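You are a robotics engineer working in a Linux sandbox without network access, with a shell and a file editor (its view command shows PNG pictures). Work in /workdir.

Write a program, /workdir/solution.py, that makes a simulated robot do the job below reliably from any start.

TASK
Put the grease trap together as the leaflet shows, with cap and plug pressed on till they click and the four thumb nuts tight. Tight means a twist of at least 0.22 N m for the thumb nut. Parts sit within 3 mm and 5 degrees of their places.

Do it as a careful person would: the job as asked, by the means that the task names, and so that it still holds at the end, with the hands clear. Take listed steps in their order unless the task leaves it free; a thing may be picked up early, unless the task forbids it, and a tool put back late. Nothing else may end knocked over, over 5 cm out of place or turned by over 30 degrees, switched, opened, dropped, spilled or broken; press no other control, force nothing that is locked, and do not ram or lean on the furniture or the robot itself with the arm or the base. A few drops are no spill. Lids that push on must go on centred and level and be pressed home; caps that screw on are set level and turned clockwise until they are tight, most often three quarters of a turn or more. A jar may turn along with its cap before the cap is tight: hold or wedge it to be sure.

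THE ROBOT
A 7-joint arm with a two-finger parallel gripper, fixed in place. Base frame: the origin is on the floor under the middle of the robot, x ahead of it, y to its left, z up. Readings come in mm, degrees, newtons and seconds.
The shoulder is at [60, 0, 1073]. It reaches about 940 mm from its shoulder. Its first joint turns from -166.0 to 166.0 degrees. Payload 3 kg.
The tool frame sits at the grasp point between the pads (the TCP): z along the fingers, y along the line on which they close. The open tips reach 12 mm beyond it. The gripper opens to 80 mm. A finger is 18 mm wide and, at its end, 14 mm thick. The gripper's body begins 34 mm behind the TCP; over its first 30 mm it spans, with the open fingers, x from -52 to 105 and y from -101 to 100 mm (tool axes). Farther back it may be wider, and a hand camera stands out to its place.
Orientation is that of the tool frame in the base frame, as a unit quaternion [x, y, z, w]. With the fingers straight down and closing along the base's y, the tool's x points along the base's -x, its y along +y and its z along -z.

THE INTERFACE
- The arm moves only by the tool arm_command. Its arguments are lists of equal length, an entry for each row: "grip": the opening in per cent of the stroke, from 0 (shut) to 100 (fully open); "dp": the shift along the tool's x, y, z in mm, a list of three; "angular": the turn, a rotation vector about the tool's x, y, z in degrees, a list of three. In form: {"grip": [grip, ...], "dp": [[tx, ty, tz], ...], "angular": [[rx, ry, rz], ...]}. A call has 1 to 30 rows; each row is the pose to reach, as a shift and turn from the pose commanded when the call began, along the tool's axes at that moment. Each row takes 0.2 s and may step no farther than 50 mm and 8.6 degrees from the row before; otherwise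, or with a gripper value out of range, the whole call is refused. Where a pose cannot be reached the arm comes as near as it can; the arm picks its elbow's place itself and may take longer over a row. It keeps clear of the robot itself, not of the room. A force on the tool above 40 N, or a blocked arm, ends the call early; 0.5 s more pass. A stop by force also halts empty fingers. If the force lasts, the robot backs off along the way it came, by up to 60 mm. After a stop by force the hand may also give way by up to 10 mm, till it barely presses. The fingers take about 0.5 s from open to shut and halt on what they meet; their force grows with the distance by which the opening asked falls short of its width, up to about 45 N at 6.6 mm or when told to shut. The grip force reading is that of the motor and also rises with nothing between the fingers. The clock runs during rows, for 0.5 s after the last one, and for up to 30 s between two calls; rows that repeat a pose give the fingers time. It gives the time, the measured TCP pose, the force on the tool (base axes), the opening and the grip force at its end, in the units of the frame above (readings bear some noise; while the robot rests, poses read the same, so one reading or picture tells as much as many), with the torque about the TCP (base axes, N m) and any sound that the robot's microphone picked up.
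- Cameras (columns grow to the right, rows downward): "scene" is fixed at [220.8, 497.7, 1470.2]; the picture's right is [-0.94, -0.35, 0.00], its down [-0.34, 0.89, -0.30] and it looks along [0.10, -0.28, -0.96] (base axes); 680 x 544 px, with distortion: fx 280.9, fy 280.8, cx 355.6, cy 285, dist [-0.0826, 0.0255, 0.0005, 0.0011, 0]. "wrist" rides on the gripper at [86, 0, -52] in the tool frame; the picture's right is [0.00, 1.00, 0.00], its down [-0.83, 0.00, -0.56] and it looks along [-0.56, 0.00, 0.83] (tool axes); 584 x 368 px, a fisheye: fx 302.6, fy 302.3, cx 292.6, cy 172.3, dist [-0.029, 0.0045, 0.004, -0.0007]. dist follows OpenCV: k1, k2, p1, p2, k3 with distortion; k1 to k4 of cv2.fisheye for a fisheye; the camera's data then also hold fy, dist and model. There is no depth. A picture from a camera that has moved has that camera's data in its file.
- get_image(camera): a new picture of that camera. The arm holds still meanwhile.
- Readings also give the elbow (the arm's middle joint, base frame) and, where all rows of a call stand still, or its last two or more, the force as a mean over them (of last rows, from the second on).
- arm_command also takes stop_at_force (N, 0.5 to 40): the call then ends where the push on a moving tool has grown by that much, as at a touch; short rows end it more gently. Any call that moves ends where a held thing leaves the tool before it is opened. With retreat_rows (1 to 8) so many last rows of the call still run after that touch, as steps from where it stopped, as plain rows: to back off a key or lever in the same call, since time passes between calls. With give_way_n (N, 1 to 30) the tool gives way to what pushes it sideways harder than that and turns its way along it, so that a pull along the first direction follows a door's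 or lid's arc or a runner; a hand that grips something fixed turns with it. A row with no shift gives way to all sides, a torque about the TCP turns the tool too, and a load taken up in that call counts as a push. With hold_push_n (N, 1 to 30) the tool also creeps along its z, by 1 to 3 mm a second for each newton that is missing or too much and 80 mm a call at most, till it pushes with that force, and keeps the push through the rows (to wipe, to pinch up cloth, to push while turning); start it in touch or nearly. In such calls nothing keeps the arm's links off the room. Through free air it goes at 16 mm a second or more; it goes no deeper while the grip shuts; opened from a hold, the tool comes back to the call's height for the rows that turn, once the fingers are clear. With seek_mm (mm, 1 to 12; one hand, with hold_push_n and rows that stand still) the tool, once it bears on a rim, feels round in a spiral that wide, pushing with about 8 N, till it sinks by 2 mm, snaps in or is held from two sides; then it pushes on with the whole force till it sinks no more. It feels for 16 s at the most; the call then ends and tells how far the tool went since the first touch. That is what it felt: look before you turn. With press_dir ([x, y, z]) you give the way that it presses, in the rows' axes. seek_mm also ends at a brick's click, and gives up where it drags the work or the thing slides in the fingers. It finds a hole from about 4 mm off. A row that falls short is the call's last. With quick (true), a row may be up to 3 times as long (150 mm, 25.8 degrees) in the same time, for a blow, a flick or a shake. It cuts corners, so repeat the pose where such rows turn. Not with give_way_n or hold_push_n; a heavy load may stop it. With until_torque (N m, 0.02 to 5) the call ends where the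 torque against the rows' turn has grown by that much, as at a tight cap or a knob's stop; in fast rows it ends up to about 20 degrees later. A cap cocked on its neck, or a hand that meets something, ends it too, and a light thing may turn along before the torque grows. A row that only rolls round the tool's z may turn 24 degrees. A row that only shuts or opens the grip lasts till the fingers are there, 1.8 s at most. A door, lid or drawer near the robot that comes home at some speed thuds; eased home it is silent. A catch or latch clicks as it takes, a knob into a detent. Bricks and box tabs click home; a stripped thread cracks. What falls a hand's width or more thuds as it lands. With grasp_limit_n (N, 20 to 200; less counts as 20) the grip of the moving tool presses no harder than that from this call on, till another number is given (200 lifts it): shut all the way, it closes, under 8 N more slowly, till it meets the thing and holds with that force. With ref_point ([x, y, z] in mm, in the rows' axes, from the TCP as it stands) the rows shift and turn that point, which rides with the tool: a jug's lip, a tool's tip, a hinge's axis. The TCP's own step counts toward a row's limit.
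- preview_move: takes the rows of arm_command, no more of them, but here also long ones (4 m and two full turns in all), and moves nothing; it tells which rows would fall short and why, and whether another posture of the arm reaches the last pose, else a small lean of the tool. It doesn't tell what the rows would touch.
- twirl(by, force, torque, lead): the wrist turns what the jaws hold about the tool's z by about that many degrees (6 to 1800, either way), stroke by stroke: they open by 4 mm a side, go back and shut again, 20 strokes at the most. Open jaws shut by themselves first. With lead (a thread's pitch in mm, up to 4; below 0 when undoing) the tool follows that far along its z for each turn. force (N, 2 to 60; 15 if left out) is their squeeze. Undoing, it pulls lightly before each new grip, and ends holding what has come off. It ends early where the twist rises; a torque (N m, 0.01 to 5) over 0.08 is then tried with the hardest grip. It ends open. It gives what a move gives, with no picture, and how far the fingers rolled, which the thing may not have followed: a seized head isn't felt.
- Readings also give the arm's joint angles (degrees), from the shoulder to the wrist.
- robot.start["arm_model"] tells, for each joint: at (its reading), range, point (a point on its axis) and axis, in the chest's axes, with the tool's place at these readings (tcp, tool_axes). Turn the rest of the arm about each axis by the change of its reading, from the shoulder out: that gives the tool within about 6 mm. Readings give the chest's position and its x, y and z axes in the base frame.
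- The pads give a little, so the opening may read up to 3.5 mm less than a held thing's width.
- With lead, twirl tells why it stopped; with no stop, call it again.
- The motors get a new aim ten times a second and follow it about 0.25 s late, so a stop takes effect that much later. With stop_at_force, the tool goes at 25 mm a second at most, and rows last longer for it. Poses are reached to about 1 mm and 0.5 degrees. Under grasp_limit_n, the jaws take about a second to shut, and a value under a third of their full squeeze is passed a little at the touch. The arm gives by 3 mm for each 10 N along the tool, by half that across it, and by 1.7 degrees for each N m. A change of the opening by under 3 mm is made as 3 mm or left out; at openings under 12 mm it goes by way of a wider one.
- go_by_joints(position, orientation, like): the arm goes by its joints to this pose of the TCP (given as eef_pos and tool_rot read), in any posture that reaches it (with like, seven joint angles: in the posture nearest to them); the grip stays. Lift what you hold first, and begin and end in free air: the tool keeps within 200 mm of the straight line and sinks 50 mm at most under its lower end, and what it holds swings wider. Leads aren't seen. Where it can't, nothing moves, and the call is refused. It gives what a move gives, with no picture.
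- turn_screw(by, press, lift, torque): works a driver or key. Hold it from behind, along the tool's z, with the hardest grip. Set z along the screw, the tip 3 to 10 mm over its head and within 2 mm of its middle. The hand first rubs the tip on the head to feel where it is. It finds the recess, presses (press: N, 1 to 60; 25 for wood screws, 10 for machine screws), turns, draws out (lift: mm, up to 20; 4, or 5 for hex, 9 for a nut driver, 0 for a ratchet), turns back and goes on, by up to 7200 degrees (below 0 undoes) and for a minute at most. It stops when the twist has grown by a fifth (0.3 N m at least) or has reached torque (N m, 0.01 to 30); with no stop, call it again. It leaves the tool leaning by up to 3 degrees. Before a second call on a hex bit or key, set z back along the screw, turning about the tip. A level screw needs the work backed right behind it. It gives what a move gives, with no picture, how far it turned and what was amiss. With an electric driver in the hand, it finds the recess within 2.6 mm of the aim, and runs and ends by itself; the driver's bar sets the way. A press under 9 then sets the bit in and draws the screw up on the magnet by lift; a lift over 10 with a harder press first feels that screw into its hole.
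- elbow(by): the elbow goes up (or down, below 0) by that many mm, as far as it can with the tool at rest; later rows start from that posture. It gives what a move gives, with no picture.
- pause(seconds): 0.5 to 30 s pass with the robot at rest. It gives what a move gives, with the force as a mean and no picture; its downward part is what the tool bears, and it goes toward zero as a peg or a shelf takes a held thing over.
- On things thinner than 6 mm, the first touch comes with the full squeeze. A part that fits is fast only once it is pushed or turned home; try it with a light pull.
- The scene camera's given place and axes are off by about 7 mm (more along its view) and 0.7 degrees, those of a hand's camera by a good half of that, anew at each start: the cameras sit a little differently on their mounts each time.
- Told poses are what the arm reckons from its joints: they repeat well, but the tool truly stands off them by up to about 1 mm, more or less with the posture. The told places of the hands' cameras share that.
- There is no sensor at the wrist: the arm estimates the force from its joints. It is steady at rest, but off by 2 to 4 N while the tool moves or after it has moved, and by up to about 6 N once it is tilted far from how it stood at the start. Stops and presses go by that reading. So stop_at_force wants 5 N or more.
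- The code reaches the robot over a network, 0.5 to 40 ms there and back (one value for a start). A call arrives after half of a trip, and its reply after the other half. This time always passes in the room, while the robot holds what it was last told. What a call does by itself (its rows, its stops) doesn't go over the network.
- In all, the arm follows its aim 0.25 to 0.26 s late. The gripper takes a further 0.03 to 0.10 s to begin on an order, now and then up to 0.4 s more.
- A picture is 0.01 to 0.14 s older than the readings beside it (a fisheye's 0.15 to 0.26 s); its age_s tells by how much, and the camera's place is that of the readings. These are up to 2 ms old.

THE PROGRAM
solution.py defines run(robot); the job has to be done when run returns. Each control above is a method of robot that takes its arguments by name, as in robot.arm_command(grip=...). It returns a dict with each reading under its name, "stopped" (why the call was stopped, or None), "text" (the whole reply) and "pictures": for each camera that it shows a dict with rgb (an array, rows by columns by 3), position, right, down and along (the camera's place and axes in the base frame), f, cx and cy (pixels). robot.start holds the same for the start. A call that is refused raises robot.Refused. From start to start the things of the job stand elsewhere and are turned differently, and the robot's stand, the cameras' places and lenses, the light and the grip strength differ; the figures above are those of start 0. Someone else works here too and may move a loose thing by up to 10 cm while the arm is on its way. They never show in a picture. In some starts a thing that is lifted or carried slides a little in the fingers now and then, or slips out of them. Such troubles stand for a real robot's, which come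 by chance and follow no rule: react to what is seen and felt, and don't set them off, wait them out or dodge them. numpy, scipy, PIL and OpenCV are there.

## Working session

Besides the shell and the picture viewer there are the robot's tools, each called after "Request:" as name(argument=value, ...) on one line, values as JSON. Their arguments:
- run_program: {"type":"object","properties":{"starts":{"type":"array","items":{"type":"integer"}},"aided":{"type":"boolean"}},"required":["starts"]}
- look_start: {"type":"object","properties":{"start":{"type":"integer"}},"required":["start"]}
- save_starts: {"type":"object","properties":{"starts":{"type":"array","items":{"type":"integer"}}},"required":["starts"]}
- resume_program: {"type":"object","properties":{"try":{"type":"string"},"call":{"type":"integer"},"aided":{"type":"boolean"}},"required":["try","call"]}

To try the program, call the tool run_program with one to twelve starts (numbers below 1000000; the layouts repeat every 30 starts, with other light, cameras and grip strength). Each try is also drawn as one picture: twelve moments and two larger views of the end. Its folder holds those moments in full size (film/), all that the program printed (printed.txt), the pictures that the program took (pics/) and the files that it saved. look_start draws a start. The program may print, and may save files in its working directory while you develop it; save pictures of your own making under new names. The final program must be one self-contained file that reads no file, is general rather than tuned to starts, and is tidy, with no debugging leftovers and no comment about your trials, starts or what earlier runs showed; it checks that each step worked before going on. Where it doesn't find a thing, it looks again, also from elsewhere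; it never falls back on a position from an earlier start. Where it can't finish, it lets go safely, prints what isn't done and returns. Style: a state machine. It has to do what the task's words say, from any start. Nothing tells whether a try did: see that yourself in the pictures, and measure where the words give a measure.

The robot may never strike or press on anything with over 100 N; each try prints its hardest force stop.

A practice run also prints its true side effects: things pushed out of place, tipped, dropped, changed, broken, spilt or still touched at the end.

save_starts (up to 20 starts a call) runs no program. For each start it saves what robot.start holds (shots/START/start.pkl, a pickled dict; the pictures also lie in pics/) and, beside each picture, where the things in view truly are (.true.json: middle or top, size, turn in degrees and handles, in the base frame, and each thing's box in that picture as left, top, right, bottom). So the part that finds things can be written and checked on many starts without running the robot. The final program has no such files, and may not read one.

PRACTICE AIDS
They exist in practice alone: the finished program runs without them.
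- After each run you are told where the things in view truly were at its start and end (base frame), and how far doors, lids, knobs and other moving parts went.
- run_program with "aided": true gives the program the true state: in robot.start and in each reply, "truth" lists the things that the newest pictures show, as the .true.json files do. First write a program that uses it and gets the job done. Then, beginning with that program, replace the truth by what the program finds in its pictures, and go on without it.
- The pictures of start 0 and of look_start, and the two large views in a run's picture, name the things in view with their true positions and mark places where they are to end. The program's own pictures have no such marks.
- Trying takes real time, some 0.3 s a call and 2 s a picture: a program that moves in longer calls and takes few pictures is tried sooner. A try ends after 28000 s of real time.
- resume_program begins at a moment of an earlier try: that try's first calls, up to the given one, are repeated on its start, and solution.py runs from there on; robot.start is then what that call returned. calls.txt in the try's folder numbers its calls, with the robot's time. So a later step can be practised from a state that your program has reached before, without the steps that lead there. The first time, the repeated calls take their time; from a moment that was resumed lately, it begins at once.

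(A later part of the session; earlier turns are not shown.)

```bash
cd /workdir; ls; ls src dev runs; cat src/a_base.py src/b_view.py
```

```text
dev
pics
runs
shots
solution.py
src
start0
tmp
dev:
c1.py
dlib.py
e1.py
g1.py
g2.py
g3.py
g4.py
g5.py
g6.py
g7.py
k.py
show.py
t1.py
tl.py
vlib.py
x1.py
x2.py
x3.py
x4.py
x5.py
x6.py
x7.py
xlib.py

runs:
002_start1
004_start0
005_start0
006_start9
007_start13
008_start33
008_start34
008_start39
009_start36
010_start36
011_start36
012_start36
013_start36
014_start45
015_start45

src:
a_base.py
b_view.py
c_find.py
d_arm.py
"""Puts the grease trap together: plates, basket, dip pipe, cap, lid, plug, washers, thumb nuts.

Lengths are in mm and angles in degrees. A pose is a pair (position, axes) in the base frame.
"""
from dataclasses import dataclass

import cv2
import numpy as np
from scipy.spatial.transform import Rotation

TABLE = 740.0
UP = np.array([0.0, 0.0, 1.0])

# ---------------------------------------------------------------- geometry


def unit(v):
    v = np.asarray(v, float)
    return v / np.linalg.norm(v, axis=-1, keepdims=True)


def turn(vector):
    return Rotation.from_rotvec(vector, degrees=True).as_matrix()


def rotvec(axes):
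    return Rotation.from_matrix(axes).as_rotvec(degrees=True)


def yawed(angle):
    c, s = np.cos(np.radians(angle)), np.sin(np.radians(angle))
    return np.array([[c, -s, 0.0], [s, c, 0.0], [0.0, 0.0, 1.0]])


def bearing(v):
    return float(np.degrees(np.arctan2(v[1], v[0])))


def wrap(angle, low=-180.0, period=360.0):
    return (angle - low) % period + low


def at_height(p, z):
    return np.array([p[0], p[1], z], float)


def apart(p, q):
    return float(np.hypot(p[0] - q[0], p[1] - q[1]))


def compose(a, b):
    return a[0] + a[1] @ b[0], a[1] @ b[1]


def inverse(a):
    return -a[1].T @ a[0], a[1].T


def carry(pose, points):
    """Points given in the frame of a pose, in the frame that the pose is given in."""
    return np.asarray(points, float) @ pose[1].T + pose[0]


def standing(x, y, yaw=0.0, z=TABLE):
    return np.array([x, y, z], float), yawed(yaw)


def shifted(pose, by):
    return pose[0] + by, pose[1]


# ---------------------------------------------------------------- the hand's camera

CAMERA_PLACE = np.array([86.0, 0.0, -52.0])
HUES = {"red": (0, 13), "orange": (22, 11), "yellow": (48, 13), "green": (138, 38), "blue": (219, 22)}


def sample(image, uv):
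    flat = np.ascontiguousarray(uv.reshape(-1, uv.shape[-2], 2), np.float32)
    return cv2.remap(image, flat, None, cv2.INTER_CUBIC, borderMode=cv2.BORDER_REPLICATE).reshape(uv.shape[:-1])


def corners(low, high):
    return np.array([[x, y, z] for x in (low[0], high[0]) for y in (low[1], high[1]) for z in (low[2], high[2])], float)


class View:
    """A picture of the hand's camera. The mount is that camera's error: a shift and a turn in its own axes."""

    def __init__(self, picture, tool_position, opening, mount):
        self.focal = np.array([picture["f"], picture["fy"]])
        self.centre = np.array([picture["cx"], picture["cy"]])
        self.lens = np.array(picture["dist"], float)
        told = Rotation.from_matrix(np.column_stack([picture["right"], picture["down"], picture["along"]])).as_matrix()
        nominal = Rotation.from_matrix([[0, -0.8271, -0.5621], [1, 0, 0], [0, -0.5621, 0.8271]]).as_matrix()
        self.tool = np.array(tool_position, float), told @ nominal.T
        self.told = carry(self.tool, CAMERA_PLACE), told
        self.remount(mount)
        rgb = picture["rgb"].astype(np.float32)
        plain = rgb[(rgb.max(2) - rgb.min(2) < 0.22 * rgb.max(2)) & (rgb.max(2) < 235)].mean(0)
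        self.rgb = cv2.GaussianBlur(rgb * (plain.mean() / plain), (0, 0), 0.7)
        self.signals = {}
        self.clear = np.zeros(rgb.shape[:2], np.uint8)
        self.clear[3:-34, 3:-3] = 1
        self.clear[cv2.dilate((cv2.blur(rgb.max(2), (5, 5)) < 1.5).astype(np.uint8), np.ones((15, 15))) > 0] = 0
        for side in (-1, 1):
            y = side * (opening / 2 + np.array([-1.5, 15.0, 30.0]))
            self.hide(carry(self.tool, np.vstack([corners((-10, y[0], -12), (10, y[1], 13)),
                                                  corners((-12, y[0], -36), (12, y[2], -22))])))

    def remount(self, mount):
        self.eye, self.axes = compose(self.told, (mount[:3], turn(mount[3:])))

    def hide(self, points):
        """Leaves out the part of the picture that a body with these corners covers."""
        spread = (points[:, None] + points[None]).reshape(-1, 3) / 2
        cv2.fillConvexPoly(self.clear, cv2.convexHull(np.round(self.project(spread)).astype(np.int32)), 0)

    def project(self, points):
        p = (np.asarray(points, float) - self.eye) @ self.axes
        off = np.hypot(p[..., 0], p[..., 1]) + 1e-9
        angle = np.minimum(np.arctan2(off, p[..., 2]), 1.6)
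        bent = angle * np.polyval([*self.lens[::-1], 1.0], angle ** 2)
        return p[..., :2] * (bent / off)[..., None] * self.focal + self.centre

    def rays(self, uv):
        p = (np.asarray(uv, float) - self.centre) / self.focal
        bent = np.linalg.norm(p, axis=-1) + 1e-9
        angle = bent
        for _ in range(6):
            angle = bent / np.polyval([*self.lens[::-1], 1.0], angle ** 2)
        return np.concatenate([p * (np.sin(angle) / bent)[..., None], np.cos(angle)[..., None]], -1) @ self.axes.T

    def on_level(self, uv, z):
        ray = self.rays(uv)
        return self.eye + ray * ((z - self.eye[2]) / np.minimum(ray[..., 2], -1e-3))[..., None]

    def shows(self, uv):
        u, v = np.round(uv[..., 0]).astype(int), np.round(uv[..., 1]).astype(int)
        rows, columns = self.clear.shape
        return self.clear[np.clip(v, 0, rows - 1), np.clip(u, 0, columns - 1)] > 0

    def signal(self, name):
        """'light' and 'dark' are brightness; a colour is its strength; 'is ' and a colour goes from 0 to 1."""
        if name not in self.signals:
            if name in ("light", "dark"):
                image = self.rgb.mean(2) * (1 if name == "light" else -1)
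            else:
                hue, strength = cv2.split(cv2.cvtColor(self.rgb, cv2.COLOR_RGB2HSV))[0], np.ptp(self.rgb, axis=2)
                middle, width = HUES[name.split()[-1]]
                near = np.clip(1.5 * (1.4 - np.abs(wrap(hue - middle)) / width), 0, 1)
                pure = np.clip((strength / (self.rgb.max(2) + 15) - 0.22) / 0.16, 0, 1)
                image = near * (pure if name.startswith("is ") else strength)
            self.signals[name] = image.astype(np.float32)
        return self.signals[name]

    def read(self, name, points):
        """The signal at these points; NaN where the picture doesn't show them."""
        uv = self.project(points)
        return np.where(self.shows(uv), sample(self.signal(name), uv), np.nan)


# ---------------------------------------------------------------- fitting outlines to pictures


class Edge:
    """Points on an edge of a model, with its direction and the way that leads out of the body.

    The kind says what the signal does there: 'falls' outwards, 'jumps' either way, or has a 'ridge' 3 mm wide.
    """

    def __init__(self, points, along, outward, signal, kind="falls", weight=1.0):
        self.points = np.asarray(points, float).reshape(-1, 3)
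        self.along = np.broadcast_to(along, self.points.shape)
        self.outward = np.broadcast_to(outward, self.points.shape)
        self.signal, self.kind, self.weight = signal, kind, weight


def line_edge(a, b, outward, signal, kind="falls", weight=1.0, spacing=5.0):
    a, b = np.array(a, float), np.array(b, float)
    count = max(3, int(np.linalg.norm(b - a) / spacing))
    share = (np.arange(count)[:, None] + 0.5) / count
    return Edge(a + (b - a) * share, unit(b - a), outward, signal, kind, weight)


def frame_edges(centre, half_x, half_y, signal, kind="falls", weight=1.0, margin=2.0, spacing=5.0):
    """The four sides of a level rectangle."""
    edges = []
    for out, run in (([half_x, 0, 0], [0, half_y - margin, 0]), ([0, half_y, 0], [half_x - margin, 0, 0])):
        for side in (-1, 1):
            middle = np.add(centre, np.multiply(out, side))
            edges.append(line_edge(middle - run, middle + run, unit(out) * side, signal, kind, weight, spacing))
    return edges


def arc_edge(centre, radius, signal, kind="falls", weight=1.0, middle=0.0, span=360.0, count=36, hole=False):
    angle = np.radians(middle + span * ((np.arange(count) + 0.5) / count - 0.5))
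    out = np.column_stack([np.cos(angle), np.sin(angle), 0 * angle])
    return Edge(np.add(centre, out * radius), np.cross(UP, out), -out if hole else out, signal, kind, weight)


def block_edges(eye, low, high, signal, weight=1.0, spacing=4.0):
    """The outline of a block as it is seen from the eye, less its foot."""
    faces = [(axis, side) for axis in range(3) for side in (0, 1)]
    bounds = np.array([low, high], float)
    seen = {(axis, side): (eye[axis] - bounds[side, axis]) * (2 * side - 1) > 0 for axis, side in faces}
    edges = []
    for first in faces:
        for second in faces:
            if first[0] != second[0] and seen[first] and not seen[second] and (2, 0) not in (first, second):
                ends = bounds.copy()
                outward = np.zeros(3)
                for axis, side in (first, second):
                    ends[:, axis] = bounds[side, axis]
                    outward[axis] = 2 * side - 1
                inset = 0.08 * (ends[1] - ends[0])
                edges.append(line_edge(ends[0] + inset, ends[1] - inset, outward, signal, "falls", weight, spacing))
    return edges


def trace(view, pose, edge, reach):
    """Looks across an edge by so many pixels: where it was seen, the normal there, and how clearly."""
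    points = carry(pose, edge.points)
    uv = view.project(points)
    along = unit(view.project(points + 0.5 * edge.along @ pose[1].T) - uv + 1e-9)
    normal = along[:, ::-1] * [1, -1]
    outward = ((view.project(points + 0.5 * edge.outward @ pose[1].T) - uv) * normal).sum(1) * 2
    normal *= np.where(outward < 0, -1, 1)[:, None]
    offsets = np.arange(-reach, reach + 0.01, 0.25 if reach < 5 else 0.5)
    image = view.signal(edge.signal)

    def profile(shift):
        return sample(image, uv[:, None] + normal[:, None] * (offsets + shift)[..., None])

    if edge.kind == "ridge":
        side = np.clip(2.0 * np.abs(outward), 2.0, 7.0)[:, None]
        inside, outside = profile(-side), profile(side)
        top = (profile(-0.2 * side) + profile(0.2 * side)) / 2
        response = np.minimum(top - inside, top - outside) + 0.1 * (top - inside)
    else:
        response = profile(-1.0) - profile(1.0)
        response = np.abs(response) if edge.kind == "jumps" else response
    best = (response * (1 - 0.4 * (offsets / reach) ** 2)).argmax(1).clip(1, len(offsets) - 2)
    rows = np.arange(len(uv))
    for _ in range(2):
        best = (best + np.argmax([response[rows, best + k] for k in (-1, 0, 1)], axis=0) - 1).clip(1, len(offsets) - 2)
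    before, peak, after = (response[rows, best + k] for k in (-1, 0, 1))
    bend = np.minimum(before - 2 * peak + after, -1e-6)
    offset = offsets[best] + np.clip(0.5 * (before - after) / bend, -1, 1) * (offsets[1] - offsets[0])
    found = uv + normal * offset[:, None]
    shown = view.shows(uv) & view.shows(uv + 3 * normal) & view.shows(uv - 3 * normal)
    clarity = np.clip((peak - 2.0) / 8.0, 0, 1) * (peak >= np.maximum(before, after)) * shown
    return found, normal, clarity, shown


class Fit:
    """Moves a model until its edges lie on those of the pictures.

    model(eye) gives the edges that show from a place; freedom gives, for shifts along the model's axes and turns
    about them, how far off the guess may be (0 holds it). With a mount, the camera's error is found as well.
    """

    def __init__(self, views, model, guess, freedom, reaches=(8, 5, 3, 2), mount=None):
        self.views, self.model, self.guess, self.mount = views, model, guess, mount
        spread = np.array([*freedom, *([0] * 6 if mount is None else [3, 3, 6, 0.5, 0.5, 0.5])], float)
        self.free = np.flatnonzero(spread)
        self.spread = spread[self.free]
        self.change = np.zeros(12)
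        self.pose = self.apply(self.change)
        for reach in reaches:
            self.match(reach)
            self.solve(max(0.5, reach / 4))
        self.match(2.5)
        close = np.abs(self.misses(self.change)) < 1.2
        self.shown = float(self.visible.mean())
        self.support = float((self.clarity * close).sum() / max((self.weights * self.visible).sum(), 1e-6))

    def apply(self, change):
        if self.mount is not None:
            for view in self.views:
                view.remount(self.mount + change[6:])
        return compose(self.guess, (change[:3], turn(change[3:6])))

    def match(self, reach):
        self.matches, columns = [], []
        for view in self.views:
            edges = self.model(carry(inverse(self.pose), view.eye))
            traces = [trace(view, self.pose, edge, reach) for edge in edges]
            found, normal, clarity, shown = (np.concatenate(part) for part in zip(*traces))
            weights = np.concatenate([np.full(len(edge.points), edge.weight) for edge in edges])
            self.matches.append((view, np.vstack([edge.points for edge in edges]), found, normal))
            columns.append((clarity * weights, weights, shown))
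        self.clarity, self.weights, self.visible = (np.concatenate(part) for part in zip(*columns))

    def misses(self, change):
        pose = self.apply(change)
        return np.concatenate([((view.project(carry(pose, points)) - found) * normal).sum(1)
                               for view, points, found, normal in self.matches])

    def solve(self, scale):
        miss = self.misses(self.change)
        slopes = np.column_stack([(self.misses(self.change + 0.01 * np.eye(12)[k]) - miss) * 100 for k in self.free])
        step = np.zeros(len(self.free))
        for width in (3 * scale, 2 * scale, scale, scale, scale):
            weight = self.clarity / (1 + ((miss + slopes @ step) / width) ** 2) ** 2
            step = -np.linalg.solve((slopes.T * weight) @ slopes + np.diag(self.spread ** -2.0),
                                    (slopes.T * weight) @ miss + self.change[self.free] / self.spread ** 2)
        self.change[self.free] += step
        self.pose = self.apply(self.change)
```

```bash
cd /workdir; cat src/c_find.py src/d_arm.py
```

```text
# ---------------------------------------------------------------- what the things look like
# Each thing has its frame in the middle of its foot, x along its length. The trap's and the lid's x point to OUT.

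RIM_X, RIM_Y, RIM_Z = 134.6, 79.65, 152.5
FLOOR_Z, LEDGE_Z, STUD_Z = 8.0, 66.0, 176.0
SOCKET = np.array([99.2, 0.0, 38.0])
STUDS = [(x, y) for x in (-80.0, 80.0) for y in (-98.0, 98.0)]
LID_Z, LID_TOP, PLUG_X = 152.0, 5.0, -88.0


def knob_edges(eye, radius, low, top, signal, lobes=0, depth=0.0, count=36):
    """The outline of an upright knob: its lower edge on the eye's side, its upper edge beyond."""
    angle = np.radians((np.arange(count) + 0.5) * 360 / count)[:, None]
    out = np.hstack([np.cos(angle), np.sin(angle), 0 * angle])
    size = radius - depth * (1 - np.cos(lobes * angle)) / 2
    along = unit(np.cross(UP, out) * size - out * depth * lobes * np.sin(lobes * angle) / 2)
    points, normal = out * size, np.cross(along, UP)
    points[:, 2] = np.where(((eye - points) * normal).sum(1) > 0, low, top)
    return [Edge(points, along, normal, signal)]


def flank_edges(eye, centre, radius, low, top, signal, kind, weight=1.0, spacing=5.0):
    """The two sides of an upright cylinder."""
    edges = []
    for side in (-1, 1):
        swing = np.degrees(np.arccos(radius / max(apart(eye, centre), radius)))
        out = yawed(bearing(eye[:2] - centre[:2]) + side * swing)[:, 0]
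        foot = at_height(centre, 0.0) + out * radius
        edges.append(line_edge(foot + UP * low, foot + UP * top, out, signal, kind, weight, spacing))
    return edges


def rim_edges(eye):
    return frame_edges((0, 0, RIM_Z), RIM_X, RIM_Y, "light", "ridge", margin=6.0)


def empty_trap_edges(eye):
    crossing = SOCKET + (eye - SOCKET) * (RIM_Z - SOCKET[2]) / (eye[2] - SOCKET[2])
    if abs(crossing[0]) > RIM_X - 20 or abs(crossing[1]) > RIM_Y - 20:
        return rim_edges(eye)
    return rim_edges(eye) + [arc_edge(SOCKET, 22.9, "blue", middle=bearing(SOCKET - eye), span=170, count=20),
                             arc_edge(SOCKET, 18.6, "blue", middle=bearing(eye - SOCKET), span=150, count=16, hole=True)]


def lid_edges(eye):
    edges = frame_edges((0, 0, LID_TOP), 139.1, 111.1, "light", "jumps", margin=14.0, spacing=7.0)
    edges += [arc_edge((x * 127.1, y * 99.1, LID_TOP), 12.0, "light", "jumps", middle=bearing((x, y)), span=90, count=4)
              for x in (-1, 1) for y in (-1, 1)]
    edges += frame_edges((-118.2, -45, LID_TOP), 15.0, 9.2, "red", margin=1.0, spacing=3.0)
    edges += frame_edges((112.0, -45, LID_TOP), 18.0, 9.2, "blue", margin=1.0, spacing=3.0)
    return edges


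def bare_lid_edges(eye):
    holes = [arc_edge((x, y, LID_TOP), 4.5, "dark", count=10) for x, y in STUDS]
    return lid_edges(eye) + holes + [arc_edge((PLUG_X, 0, LID_TOP), 12.4, "dark", count=14)]


def plate_edges(eye, colour):
    edges = block_edges(eye, (-77.2, -2.1, 22.0), (77.2, 2.1, 139.0), colour, spacing=6.0)
    if abs(eye[1]) < 8 and abs(eye[0]) > 79:
        end = np.sign(eye[0])
        edges += [line_edge((77.2 * end, -1, 0), (77.2 * end, 1, 0), (end, 0, -1), colour, weight=3.0),
                  line_edge((77 * end, -1, 139), (77 * end, 1, 139), (end, 0, 1), colour, "jumps", 2.0)]
    return edges


def basket_edges(eye):
    return (frame_edges((0, 0, 51.0), 73.0, 35.4, "light", "ridge", 0.5, margin=4.0)
            + block_edges(eye, (-24.4, -5.6, 54.2), (24.4, 5.6, 77.4), "red", spacing=2.5))


def pipe_edges(eye):
    return ([arc_edge((0, 0, 118), 18.0, "light", count=28), arc_edge((0, 0, 118), 14.45, "light", count=28, hole=True),
             arc_edge((0, 0, 0), 18.0, "light", "jumps", middle=bearing(eye), span=130, count=10)]
            + flank_edges(eye, np.zeros(3), 18.0, 6.0, 112.0, "light", "jumps", spacing=10.0))


def washer_edges(eye):
    outline = knob_edges(eye, 13.1, 0.0, 9.0, "light", count=28)[0]
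    outline.kind = "jumps"
    return [outline, arc_edge((0, 0, 9), 4.4, "light", count=12, hole=True),
            arc_edge((0, 0, 9), 12.8, "light", middle=bearing(eye), span=130, count=10)]


def nut_edges(eye):
    edges = knob_edges(eye, 16.7, 12.3, 26.0, "dark", 6, 3.2, 48)
    if apart(eye, (0, 0)) > 0.75 * eye[2]:
        edges.append(arc_edge((0, 0, 0), 8.2, "yellow", middle=bearing(eye), span=70, count=8))
    return edges


# ---------------------------------------------------------------- spotting things in a picture


def from_above(view, name, z, fineness=190):
    """The signal on a level, as seen from straight above: the picture, its points, and their spacing."""
    height = view.eye[2] - z
    step = max(1.0, height / fineness)
    middle = view.eye + unit(at_height(view.axes[:, 2], 0.0)) * 0.6 * height
    line = np.arange(-1.25 * height, 1.25 * height, step)
    points = np.stack(np.broadcast_arrays(middle[0] + line[None], middle[1] + line[:, None], z), -1)
    return view.read(name, points).astype(np.float32), points, step


def peaks(score, least, spacing, count):
    tops = np.argwhere((score >= cv2.dilate(score, np.ones((spacing, spacing)))) & (score > least))
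    return sorted(map(tuple, tops), key=lambda at: -score[at])[:count]


def spot_rings(view, z, signal, rings):
    """Places on a level that look like these rings, given as (outer radius, value), with the likeness."""
    image, points, step = from_above(view, signal, z)
    hidden = np.isnan(image).astype(np.float32)
    if signal in ("light", "dark"):
        image = np.sign(image) * np.log(np.abs(image) + 12)
    image = np.nan_to_num(image - np.nanmean(image))
    half = int(rings[-1][0] / step)
    radius = np.hypot(*np.mgrid[-half:half + 1, -half:half + 1]) * step
    window = (radius <= rings[-1][0]).astype(np.float32)
    window /= window.sum()
    pattern = np.select([radius <= outer for outer, _ in rings], [value for _, value in rings]).astype(np.float32)
    pattern -= (pattern * window).sum()
    pattern /= np.sqrt((pattern ** 2 * window).sum())
    spread = cv2.filter2D(image ** 2, -1, window) - cv2.filter2D(image, -1, window) ** 2
    score = cv2.filter2D(image, -1, pattern * window) / np.sqrt(np.maximum(spread, 0) + 0.05 ** 2)
    score[cv2.filter2D(hidden, -1, window) > 0.02] = 0
    return [(standing(*points[at][:2]), float(score[at])) for at in peaks(score, 0.5, half | 1, 10)]


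def patches(view, colour, z):
    """The outlines of the patches of a colour, laid on a level."""
    mask = ((view.signal("is " + colour) > 0.5) & (view.clear > 0)).astype(np.uint8)
    outlines = [c[:, 0] for c in cv2.findContours(mask, cv2.RETR_EXTERNAL, cv2.CHAIN_APPROX_NONE)[0] if len(c) > 12]
    return [view.on_level(c, z)[:, :2].astype(np.float32) for c in outlines if view.rays(c)[:, 2].max() < -0.25]


def sides(outline, tolerance):
    corner = cv2.approxPolyDP(cv2.convexHull(outline), tolerance, True)[:, 0].astype(float)
    return sorted(zip(corner, np.roll(corner, 1, 0)), key=lambda side: -apart(*side))


def spot_plate(view, z, colour):
    guesses = []
    for outline in patches(view, colour, z + 139):
        for a, b in [side for side in sides(outline, 3.5) if 125 < apart(*side) < 300][:4]:
            for end, way in ((a, unit(b - a)), (b, unit(a - b))):
                guesses.append((standing(*(end + 77 * way), bearing(way)), 1.0))
    return guesses


def spot_basket(view, z):
    return [(standing(*cv2.minAreaRect(outline)[0], bearing(a - b)), 1.0) for outline in patches(view, "red", z + 67)
            if 350 < cv2.contourArea(outline) < 3200 for a, b in sides(outline, 2.0)[:3]]


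def spot_lid(view, z):
    red, blue = ([np.array(cv2.minAreaRect(outline)[0]) for outline in patches(view, colour, z + LID_TOP)
                  if 200 < cv2.contourArea(cv2.convexHull(outline)) < 1100] for colour in ("red", "blue"))
    return [(standing(*((a + b) / 2 + yawed(bearing(b - a))[:2, :2] @ [3.1, 45.0]), bearing(b - a)), 1.0)
            for a in red for b in blue if abs(apart(a, b) - 230) < 14]


def spot_rim(view, z):
    """The rectangles of the rim's size that have the most thin bright line along their sides."""
    image, points, step = from_above(view, "light", z + RIM_Z, 110)
    shown = cv2.erode(np.isfinite(image).astype(np.uint8), np.ones((7, 7)))
    line = np.clip(cv2.morphologyEx(np.nan_to_num(image), cv2.MORPH_TOPHAT, np.ones((4, 4))) / 14, 0, 1)
    line = np.where(shown, cv2.dilate(line, np.ones((2, 2))), 0.25).astype(np.float32)
    size, long, short = len(line), round(RIM_X / step), round(RIM_Y / step)
    found = []
    for yaw in np.arange(0.0, 180.0, 1.5):
        turning = cv2.getRotationMatrix2D((size / 2, size / 2), yaw, 1.0)
        turned = cv2.warpAffine(line, turning, (size, size))
        rows, columns = cv2.blur(turned, (2 * long, 1)), cv2.blur(turned, (1, 2 * short))
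        score = np.roll(rows, short, 0) * np.roll(rows, -short, 0) * np.roll(columns, long, 1) * np.roll(columns, -long, 1)
        _, best, _, at = cv2.minMaxLoc(score)
        column, row = cv2.invertAffineTransform(turning) @ [*at, 1.0]
        found.append((best, standing(*(points[0, 0, :2] + step * np.array([column, row])), yaw)))
    return [(pose, 1.0) for _, pose in sorted(found, key=lambda f: -f[0])[:4]]


# ---------------------------------------------------------------- the kinds of thing


def ring(radius, heights, centre=(0.0, 0.0)):
    angle = np.linspace(0, 2 * np.pi, int(radius) + 3, endpoint=False)
    return np.array([[centre[0] + radius * np.cos(a), centre[1] + radius * np.sin(a), z] for a in angle for z in heights])


def fence(half_x, half_y, heights, centre=(0.0, 0.0)):
    flat = np.vstack([edge.points for edge in frame_edges((*centre, 0), half_x, half_y, "", margin=-2.0, spacing=7.0)])
    return np.vstack([flat + UP * z for z in heights])


@dataclass(eq=False)
class Kind:
    name: str
    edges: object            # its outline, as seen from a place
    spot: object             # guesses of its pose in a picture
    body: np.ndarray         # points on its surface
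    period: float            # the turn after which it is the same again; 0 if it is round
    width: float = 0.0       # between the jaws
    hold: float = 0.0        # the TCP's height over its foot
    leeway: float = 0.0      # how far along its length it may be taken off its middle
    foot: float = TABLE      # the height at which it waits
    count: int = 1

    @property
    def height(self):
        return self.body[:, 2].max()


def plate(name, colour):
    return Kind(name, lambda eye: plate_edges(eye, colour), lambda view, z: spot_plate(view, z, colour),
                fence(77, 2, np.linspace(7, 139, 12)), 180, 4.0, 131.0, 30.0, TABLE + 8)


def knob(name, colour, radius, low, top, hold):
    return Kind(name, lambda eye: knob_edges(eye, radius, low, top - 0.5, colour),
                lambda view, z: spot_rings(view, z + top - 7, "is " + colour, [(radius + 2, 1), (radius + 11, 0)]),
                ring(radius + 1, (low, top - 8, top)), 0, 2 * radius + 2, hold)


STUD_POINTS = np.vstack([ring(4, (158, 167, STUD_Z), stud) for stud in STUDS])
TRAP = Kind("trap", rim_edges, spot_rim, np.vstack(
    [fence(RIM_X + 1.5, RIM_Y + 1.5, np.linspace(8, 152, 13)), STUD_POINTS]
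    + [fence(16, 14, (152,), stud) for stud in STUDS]
    + [fence(14, 27, np.linspace(72, 132, 6), (x, 0)) for x in (-150, 150)]), 180)
SCREEN, WEIR, SCUM = plate("screen plate", "green"), plate("weir plate", "yellow"), plate("scum plate", "blue")
BASKET = Kind("basket", basket_edges, spot_basket,
              np.vstack([fence(74, 37, (15, 27, 39, 51)), fence(24, 6, (66, 78))]), 180, 12.0, 72.0, 10.0)
PIPE = Kind("dip pipe", pipe_edges, lambda view, z: spot_rings(view, z + 118, "light", [(14.4, 0), (18, 1), (22, 0)]),
            ring(18, np.linspace(10, 118, 10)), 0, 36.0, 120.0)
CAP, PLUG = knob("cap", "blue", 19.0, 9.4, 26.0, 29.0), knob("plug", "orange", 18.2, 7.5, 24.0, 26.0)
LID = Kind("lid", bare_lid_edges, spot_lid,
           np.vstack([fence(139, 111, (LID_TOP,)), fence(39, 8, (20, 33))]), 360, 16.0, 23.0, 12.0)
WASHER = Kind("washer", washer_edges, lambda view, z: spot_rings(view, z + 9, "light", [(4.4, 0.4), (13, 1), (19, 0)]),
              ring(13, (9,)), 0, 26.0, 13.7, count=4)
NUT = Kind("thumb nut", nut_edges, lambda view, z: spot_rings(view, z + 20, "dark", [(16, 1), (25, 0)]),
           ring(18, (14, 26)), 0, 36.0, 23.0, count=4)
PARTS = [SCREEN, WEIR, SCUM, BASKET, PIPE, CAP, LID, PLUG, WASHER, NUT]


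def with_lobes(view, pose):
    """A nut's pose, turned so that the lobes lie as the picture shows them."""
    angle = bearing(-carry(inverse(pose), view.eye)) + np.arange(-117.5, 120, 5.0)
    dark = view.read("dark", carry(pose, [yawed(a)[:, 0] * 15.3 + UP * 26 for a in angle])[None])[0]
    dark = np.nan_to_num(dark - np.median(np.append(dark[np.isfinite(dark)], 0.0)))
    return pose[0], pose[1] @ yawed(np.degrees(np.angle((dark * np.exp(6j * np.radians(angle))).sum())) / 6)


def fit_part(kind, view, guess, shift, rise=0.0, lean=0.0, reaches=(7, 4, 2.5)):
    if kind is NUT:
        guess = with_lobes(view, guess)
    spin = 10.0 if kind is NUT else (shift / 2 if kind.period else 0.0)
    return Fit([view], kind.edges, guess, (shift, shift, rise, lean, lean, spin), reaches)


def sightings(kind, view, z=None):
    """Things of a kind that a picture shows standing on a level, as (pose, score), the best first."""
    z = kind.foot if z is None else z
    seen = []
    for guess, likeness in kind.spot(view, z):
        if apart(guess[0], SHOULDER) < 1000:
            fit = fit_part(kind, view, (at_height(guess[0], z), guess[1]), 6.0)
            seen.append((fit.pose, fit.support * likeness * min(1.0, fit.shown / 0.7)))
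    kept = []
    for pose, score in sorted(seen, key=lambda s: -s[1]):
        if score > 0.3 and all(apart(pose[0], other[0]) > (60 if kind.period else 20) for other, _ in kept):
            kept.append((pose, score))
    return kept

# ---------------------------------------------------------------- the arm

SHOULDER = np.array([60.0, 0.0, 1073.0])
FINGERS_DOWN = np.diag([-1.0, 1.0, -1.0])
WRIST_BACK, WRIST_SIDE = 207.0, 88.0    # from the TCP to the point where the wrist joints cross
WRIST_NEAR, WRIST_FAR = 215.0, 716.5    # how far from the shoulder that point can be
SPIN_RANGE = (-105.0, 195.0)            # the hand's heading, counted from straight outwards
STROKE = 80.0


def hand_axes(heading, pitch=0.0, roll=0.0):
    """Fingers down, the camera looking towards heading; pitch swings the tips that way, roll to its left."""
    return yawed(heading) @ turn([roll, 0, 0]) @ turn([0, -pitch, 0]) @ FINGERS_DOWN


def azimuth(p):
    return bearing(p - SHOULDER)


def wrist_distance(pose):
    back = pose[0] - WRIST_BACK * pose[1][:, 2] - SHOULDER
    along = back @ pose[1][:, 2]
    return float(np.hypot(along, np.sqrt(max(back @ back - along ** 2, 0.0)) - WRIST_SIDE))


def to_polar(pose):
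    """A pose as azimuth, radius, height, spin and lean, in which a straight line is a good way to go."""
    angle = azimuth(pose[0])
    axes = yawed(-angle) @ pose[1] @ FINGERS_DOWN
    hinge = np.cross(UP, axes[:, 2])
    size = np.linalg.norm(hinge)
    lean = hinge * np.degrees(np.arctan2(size, axes[2, 2])) / max(size, 1e-9)
    spin = wrap(bearing((turn(-lean) @ axes)[:, 0]), -135.0)
    return np.array([angle, apart(pose[0], SHOULDER), pose[0][2], spin, lean[0], lean[1]])


def from_polar(c):
    p = at_height(SHOULDER, c[2]) + yawed(c[0])[:, 0] * c[1]
    return p, yawed(c[0]) @ turn([c[4], c[5], 0.0]) @ yawed(c[3]) @ FINGERS_DOWN


def in_reach(pose):
    return WRIST_NEAR <= wrist_distance(pose) <= WRIST_FAR and SPIN_RANGE[0] <= to_polar(pose)[3] <= SPIN_RANGE[1]


def drawn_in(pose, limit=WRIST_FAR):
    """The pose, brought just as much nearer to the robot as the arm's length asks for."""
    for _ in range(6):
        excess = wrist_distance(pose) - limit
        if excess <= 0:
            break
        pose = shifted(pose, -yawed(azimuth(pose[0]))[:, 0] * (excess + 0.05))
    return pose


def in_steps(way, step, step_angle):
    """Poses along way(0..1), easing in and out, no farther apart than the steps."""
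    for count in range(1, 400):
        share = np.arange(count + 1) / count
        if count > 3:
            share = 0.4 * share + 0.3 * (1 - np.cos(np.pi * share))
        poses = [way(s) for s in share]
        if all(np.linalg.norm(b[0] - a[0]) <= step and np.trace(a[1].T @ b[1]) >= 1 + 2 * np.cos(np.radians(step_angle))
               for a, b in zip(poses, poses[1:])):
            break
    return poses[1:]


def straight(a, b, step=40.0, step_angle=8.0):
    swing = rotvec(a[1].T @ b[1])
    return in_steps(lambda s: (a[0] + (b[0] - a[0]) * s, a[1] @ turn(swing * s)), step, step_angle)


def round_the_robot(a, b, step=45.0):
    first, last = to_polar(a), to_polar(b)
    return in_steps(lambda s: drawn_in(from_polar(first + (last - first) * s)) if 0 < s < 1 else (b if s else a), step, 8.2)


class Arm:
    """Sends poses in the base frame as rows, and keeps track of the pose that is commanded."""

    def __init__(self, robot):
        self.robot = robot
        self.read(robot.start)
        self.aim = self.pose
        self.gap = STROKE

    def read(self, reply):
        self.reply = reply
        self.pose = np.array(reply["eef_pos"], float), Rotation.from_quat(reply["tool_rot"]).as_matrix()
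        self.force = np.array(reply["ft_force"], float)
        self.opening = reply["opening"]
        return reply

    def send(self, poses, **options):
        """Goes through the poses; tells why it was stopped, or None."""
        for first in range(0, len(poses), 21):
            rows = poses[first:first + 21]
            origin, axes = self.aim
            reply = self.read(self.robot.arm_command(
                grip=[100.0 * self.gap / STROKE] * len(rows),
                dp=[(axes.T @ (p - origin)).tolist() for p, _ in rows],
                angular=[rotvec(axes.T @ r).tolist() for _, r in rows], **options))
            self.aim = rows[-1]
            if reply["stopped"] or "commanded pose is now" in reply["text"] or "hold_push_n" in options:
                self.aim = self.pose
                return reply["stopped"]
        return None

    def line(self, pose, step=40.0, **options):
        return self.send(straight(self.aim, pose, step), **options)

    def grip(self, gap, **options):
        self.gap = float(np.clip(gap, 0.0, STROKE))
        self.send([self.aim], **options)
        return self.opening

    def travel(self, pose, height, step=45.0):
        """Up to the height, round the robot, and down to the pose."""
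        lift = drawn_in(shifted(self.aim, UP * max(height - self.aim[0][2], 0.0)))
        above = drawn_in(shifted(pose, UP * max(height - pose[0][2], 0.0)))
        poses = []
        for a, b, way in ((self.aim, lift, straight), (lift, above, round_the_robot), (above, pose, straight)):
            if np.linalg.norm(a[0] - b[0]) > 0.2 or not np.allclose(a[1], b[1], atol=2e-3):
                poses += way(a, b, step)
        return self.send(poses + [pose] * 2)
```

```bash
cd /workdir; cat dev/dlib.py dev/vlib.py dev/tl.py dev/e1.py dev/show.py dev/c1.py
```

```text
import pickle
np.set_printoptions(precision=2,suppress=True,linewidth=170)
def shot(a,name,cam='wrist'):
    o2=a.robot.get_image(camera=cam); pic=o2['pictures'][cam]; o=a.reply
    pickle.dump(dict(pic=pic,p=o['eef_pos'],quat=o['tool_rot'],q=o['joint angles'],opening=o['opening'],truth=o2.get('truth')),open(f'{name}.pkl','wb'))
    return o2
def say(a,tag):
    o=a.reply; extra=[l for l in o['text'].split('\n') if l.split(':')[0] not in ('time_s','eef_pos','tool_rot','ft_force','wrist_torque','opening','grasp_force','joint angles','elbow','chest position','chest axes',"joints allow a turn about the tool's z of")]
    print(f"{tag}: t={o['time_s']} p={a.pose[0]} d={a.pose[0]-a.aim[0]} dr={rotvec(a.pose[1]@a.aim[1].T)} F={a.force} M={o['wrist_torque']} open={o['opening']} gf={o['grasp_force']} q3={o['joint angles'][2]}",*extra)
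def TT(o,name):
    return [standing(*t['centre'][:2],t['yaw']) for t in o['truth'] if t['name']==name]
_read=Arm.read
def _read2(self,o):
    r=_read(self,o); ex=[l for l in o['text'].split('\n') if l.split(':')[0] not in ('time_s','eef_pos','tool_rot','ft_force','wrist_torque','opening','grasp_force','joint angles','elbow','chest position','chest axes','mean force','stops so far',"joints allow a turn about the tool's z of") and 'as much as was asked' not in l]
    if ex: print('   >>',o['time_s'],self.pose[0],self.force,ex,[k for k in o if k not in ('stopped','text','time_s','eef_pos','tool_rot','ft_force','mean force','wrist_torque','opening','grasp_force','joint angles','elbow',"joints allow a turn about the tool's z of",'chest position','chest axes','truth','pictures')])
    return r
Arm.read=_read2
def say(a,tag):
    o=a.reply; print(f"{tag}: t={o['time_s']} p={a.pose[0]} d={a.pose[0]-a.aim[0]} F={a.force} Mz={o['wrist_torque'][2]} open={o['opening']} {'STOP' if o['stopped'] else ''}")
import sys,glob,pickle,time,os
for f in sorted(glob.glob('/workdir/src/[a-e]*.py')): exec(compile(open(f).read(),f,'exec'))
np.set_printoptions(precision=2,suppress=True,linewidth=170)
def load(f,mount=np.zeros(6),told=False):
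    d=pickle.load(open(f,'rb')); v=View(d['pic'],d['p'],d['opening'],mount); v.d=d; v.name=f
    if told: v.told=(np.array(d['pic']['position']),v.told[1]); v.remount(mount)
    return v
def truth(run):
    T={}
    for t in pickle.load(open(run+'/truth.pk','rb')): T.setdefault(t['name'],[]).append(standing(*t['centre'][:2],t['yaw']))
    return T
def draw(v,model,pose,sc=3,crop=None,mask=False):
    im=np.clip(v.rgb[:,:,::-1],0,255); im=(255*(im/255.)**.75).astype(np.uint8)
    if mask: im[v.clear==0]//=2
    im=cv2.resize(im,None,fx=sc,fy=sc,interpolation=cv2.INTER_CUBIC); pts=[]
    for e in model(carry(inverse(pose),v.eye)):
        uv=(v.project(carry(pose,e.points))+.5)*sc-.5; pts.append(uv); cl=trace(v,pose,e,2.5)[2]
        for p,c in zip(uv,cl): cv2.circle(im,tuple(np.round(p).astype(int)),1,(0,255,0) if c>.5 else (0,0,255),-1)
    if crop:
        c=np.vstack(pts).mean(0); im=cv2.getRectSubPix(im,crop,tuple(map(float,c)))
    return im
def tile(ims,cols,out='tmp/a.png'):
    ims=list(ims)
    while len(ims)%cols: ims.append(np.zeros_like(ims[0]))
    cv2.imwrite(out,np.vstack([np.hstack(ims[k:k+cols]) for k in range(0,len(ims),cols)]))
def pp(pose): return np.r_[pose[0],bearing(pose[1][:,0])]

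def shapefit(items,make,x0,reaches=(6,4,3,2,2,2),prior=None,verbose=True,mount=None):
    """items: (view,pose); make(x,eye,k)->edges. fits the shape parameters; mount(x,k) may give the mount of item k"""
    x=np.array(x0,float)+1e-3; x0=x.copy(); pr=np.full(len(x),20.) if prior is None else np.array(prior,float)
    three=make.__code__.co_argcount==3
    mk=(lambda x,e,k:make(x,e,k)) if three else (lambda x,e,k:make(x,e))
    for reach in reaches:
        M=[]
        for k,(v,pose) in enumerate(items):
            if mount: v.remount(mount(x,k))
            eye=carry(inverse(pose),v.eye); es=mk(x,eye,k); tr=[trace(v,pose,e,reach) for e in es]
            f,n,cl,sh=[np.concatenate(p) for p in zip(*tr)]
            M.append((v,pose,eye,f,n,cl*np.concatenate([np.full(len(e.points),e.weight) for e in es])))
        def res(x):
            r=[]
            for k,(v,pose,eye,found,normal,cl) in enumerate(M):
                if mount: v.remount(mount(x,k))
                P=np.vstack([e.points for e in mk(x,eye,k)]); r.append(((v.project(carry(pose,P))-found)*normal).sum(1))
            return np.concatenate(r)
        r=res(x); J=np.column_stack([(res(x+1e-5*e)-r)*1e5 for e in np.eye(len(x))]); cl=np.concatenate([m[-1] for m in M]); st=0*x; sc=max(.5,reach/4)
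        for wd in (3*sc,2*sc,sc,sc,sc):
            w=cl/(1+((r+J@st)/wd)**2)**2; H=(J.T*w)@J+np.diag(pr**-2)
            st=-np.linalg.solve(H,(J.T*w)@r+(x-x0)/pr**2)
        x=x+st
    r=res(x)
    if verbose: print(x,'\nsd',np.sqrt(np.diag(np.linalg.inv(H)))*.4,'med',np.median(np.abs(r[cl>.5])))
    return x
import json,glob,numpy as np
def layout(n):
    L=[];seen=set()
    for f in sorted(glob.glob(f'/workdir/shots/{n%30}/pics/*.true.json')):
        d=json.load(open(f))
        for t in [v for v in d.values() if isinstance(v,list)][0]:
            k=(t['name'],tuple(t['centre']))
            if k not in seen: seen.add(k); L.append(t)
    return L
exec(open('dev/vlib.py').read())
NAME={TRAP:'grease trap',SCREEN:'screen plate',WEIR:'weir plate',SCUM:'scum plate',BASKET:'strainer basket',PIPE:'dip pipe',CAP:'pipe cap',PLUG:'sampling plug',LID:'trap lid',WASHER:'nylon washer',NUT:'thumb nut'}
from collections import defaultdict
tm=defaultdict(float)
for s in (33,34,39):
    R=f'runs/008_start{s}/'; T=truth(R); trap,mount=pickle.load(open(R+'cal.pk','rb'))
    vs=[load(f,mount) for f in sorted(glob.glob(R+'[rft][-0-9]*.pkl'))]
    for kind in [TRAP]+PARTS:
        good=defaultdict(list); bad=[]
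        for v in vs:
            t0=time.time(); S=sightings(kind,v); tm[kind.name]+=time.time()-t0
            for pose,sc in S:
                d=[apart(pose[0],t[0]) for t in T[NAME[kind]]]; i=int(np.argmin(d))
                if d[i]<12: good[i].append(f'{sc*100:.0f}'+(f'({d[i]:.0f})' if d[i]>3.5 else ''))
                else: bad.append((round(sc*100),os.path.basename(v.name)[:-4],*pose[0][:2].round().astype(int).tolist()))
        print(s,kind.name,' | '.join(' '.join(good[i]) for i in range(len(T[NAME[kind]]))),' BAD',len(bad),sorted(bad)[::-1][:4])
print({k:round(v/33,2) for k,v in tm.items()})
import sys,pickle,cv2,numpy as np
# show.py out scale cols files...
out,sc,cols=sys.argv[1],float(sys.argv[2]),int(sys.argv[3]); ims=[]
for f in sys.argv[4:]:
    rot=f.endswith('@'); f=f.rstrip('@')
    crop=None
    if ':' in f: f,c=f.split(':'); crop=list(map(int,c.split(',')))
    im=pickle.load(open(f,'rb'))['pic']['rgb'][:,:,::-1].copy() if f.endswith('pkl') else cv2.imread(f)
    if crop: im=im[crop[1]:crop[3],crop[0]:crop[2]]
    if rot: im=im[::-1,::-1]
    im=cv2.resize(im,None,fx=sc,fy=sc,interpolation=cv2.INTER_CUBIC if sc>1 else cv2.INTER_AREA); cv2.putText(im,f.split('/')[-1][:-4],(4,16),0,.55,(0,255,255),1); ims.append(im)
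H=max(i.shape[0] for i in ims);W=max(i.shape[1] for i in ims)
ims=[cv2.copyMakeBorder(i,0,H-i.shape[0],0,W-i.shape[1],0) for i in ims]
while len(ims)%cols: ims.append(np.zeros_like(ims[0]))
cv2.imwrite(out,np.vstack([np.hstack(ims[k:k+cols]) for k in range(0,len(ims),cols)]))
def run(robot):
    a=Arm(robot); seen={}
    def note(o):
        for t in o['truth']: seen[(t['name'],tuple(t['centre']))]=t
    note(robot.start)
    def go(name,pose,h=1050):
        st=a.travel(drawn_in(pose,712),h)
        if st or np.linalg.norm(a.pose[0]-a.aim[0])>2 or abs(a.reply['joint angles'][2])>35: say(a,name)
        note(shot(a,name))
    for az in (100,70,40,10,-20): go(f'r{az}',from_polar([az,370,1080,0,0,0]))
    o={'truth':list(seen.values())}
    trap=TT(o,'grease trap')[0]; az=azimuth(trap[0])
    for i,d in enumerate((-40,-15,20)): go(f'f{i}',from_polar([az+d,700,1050,0,0,0]))
    for i,h in enumerate((90,0,-90)): go(f't{i}',(at_height(trap[0]-yawed(az+h)[:,0]*60,1060),hand_axes(az+h)))
    o={'truth':list(seen.values())}
    L=[]
    for name,n,z,back in [('trap lid',1,980,80),('thumb nut',2,960,0),('nylon washer',2,960,0),('scum plate',1,1020,0),('strainer basket',1,980,0),('dip pipe',1,980,0),('pipe cap',1,960,0),('sampling plug',1,960,0)]:
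        for k,t in enumerate(TT(o,name)[:n]): L.append((-azimuth(t[0]),name.split()[-1]+str(k),t,z,back))
    for _,name,t,z,back in sorted(L):
        az=azimuth(t[0]); p=at_height(t[0]-yawed(az)[:,0]*back,z)
        if apart(p,SHOULDER)>730: p=from_polar([az,730,1040,0,0,0])[0]
        go(name,(p,hand_axes(az)),p[2])
    pickle.dump(list(seen.values()),open('truth.pk','wb'))
```

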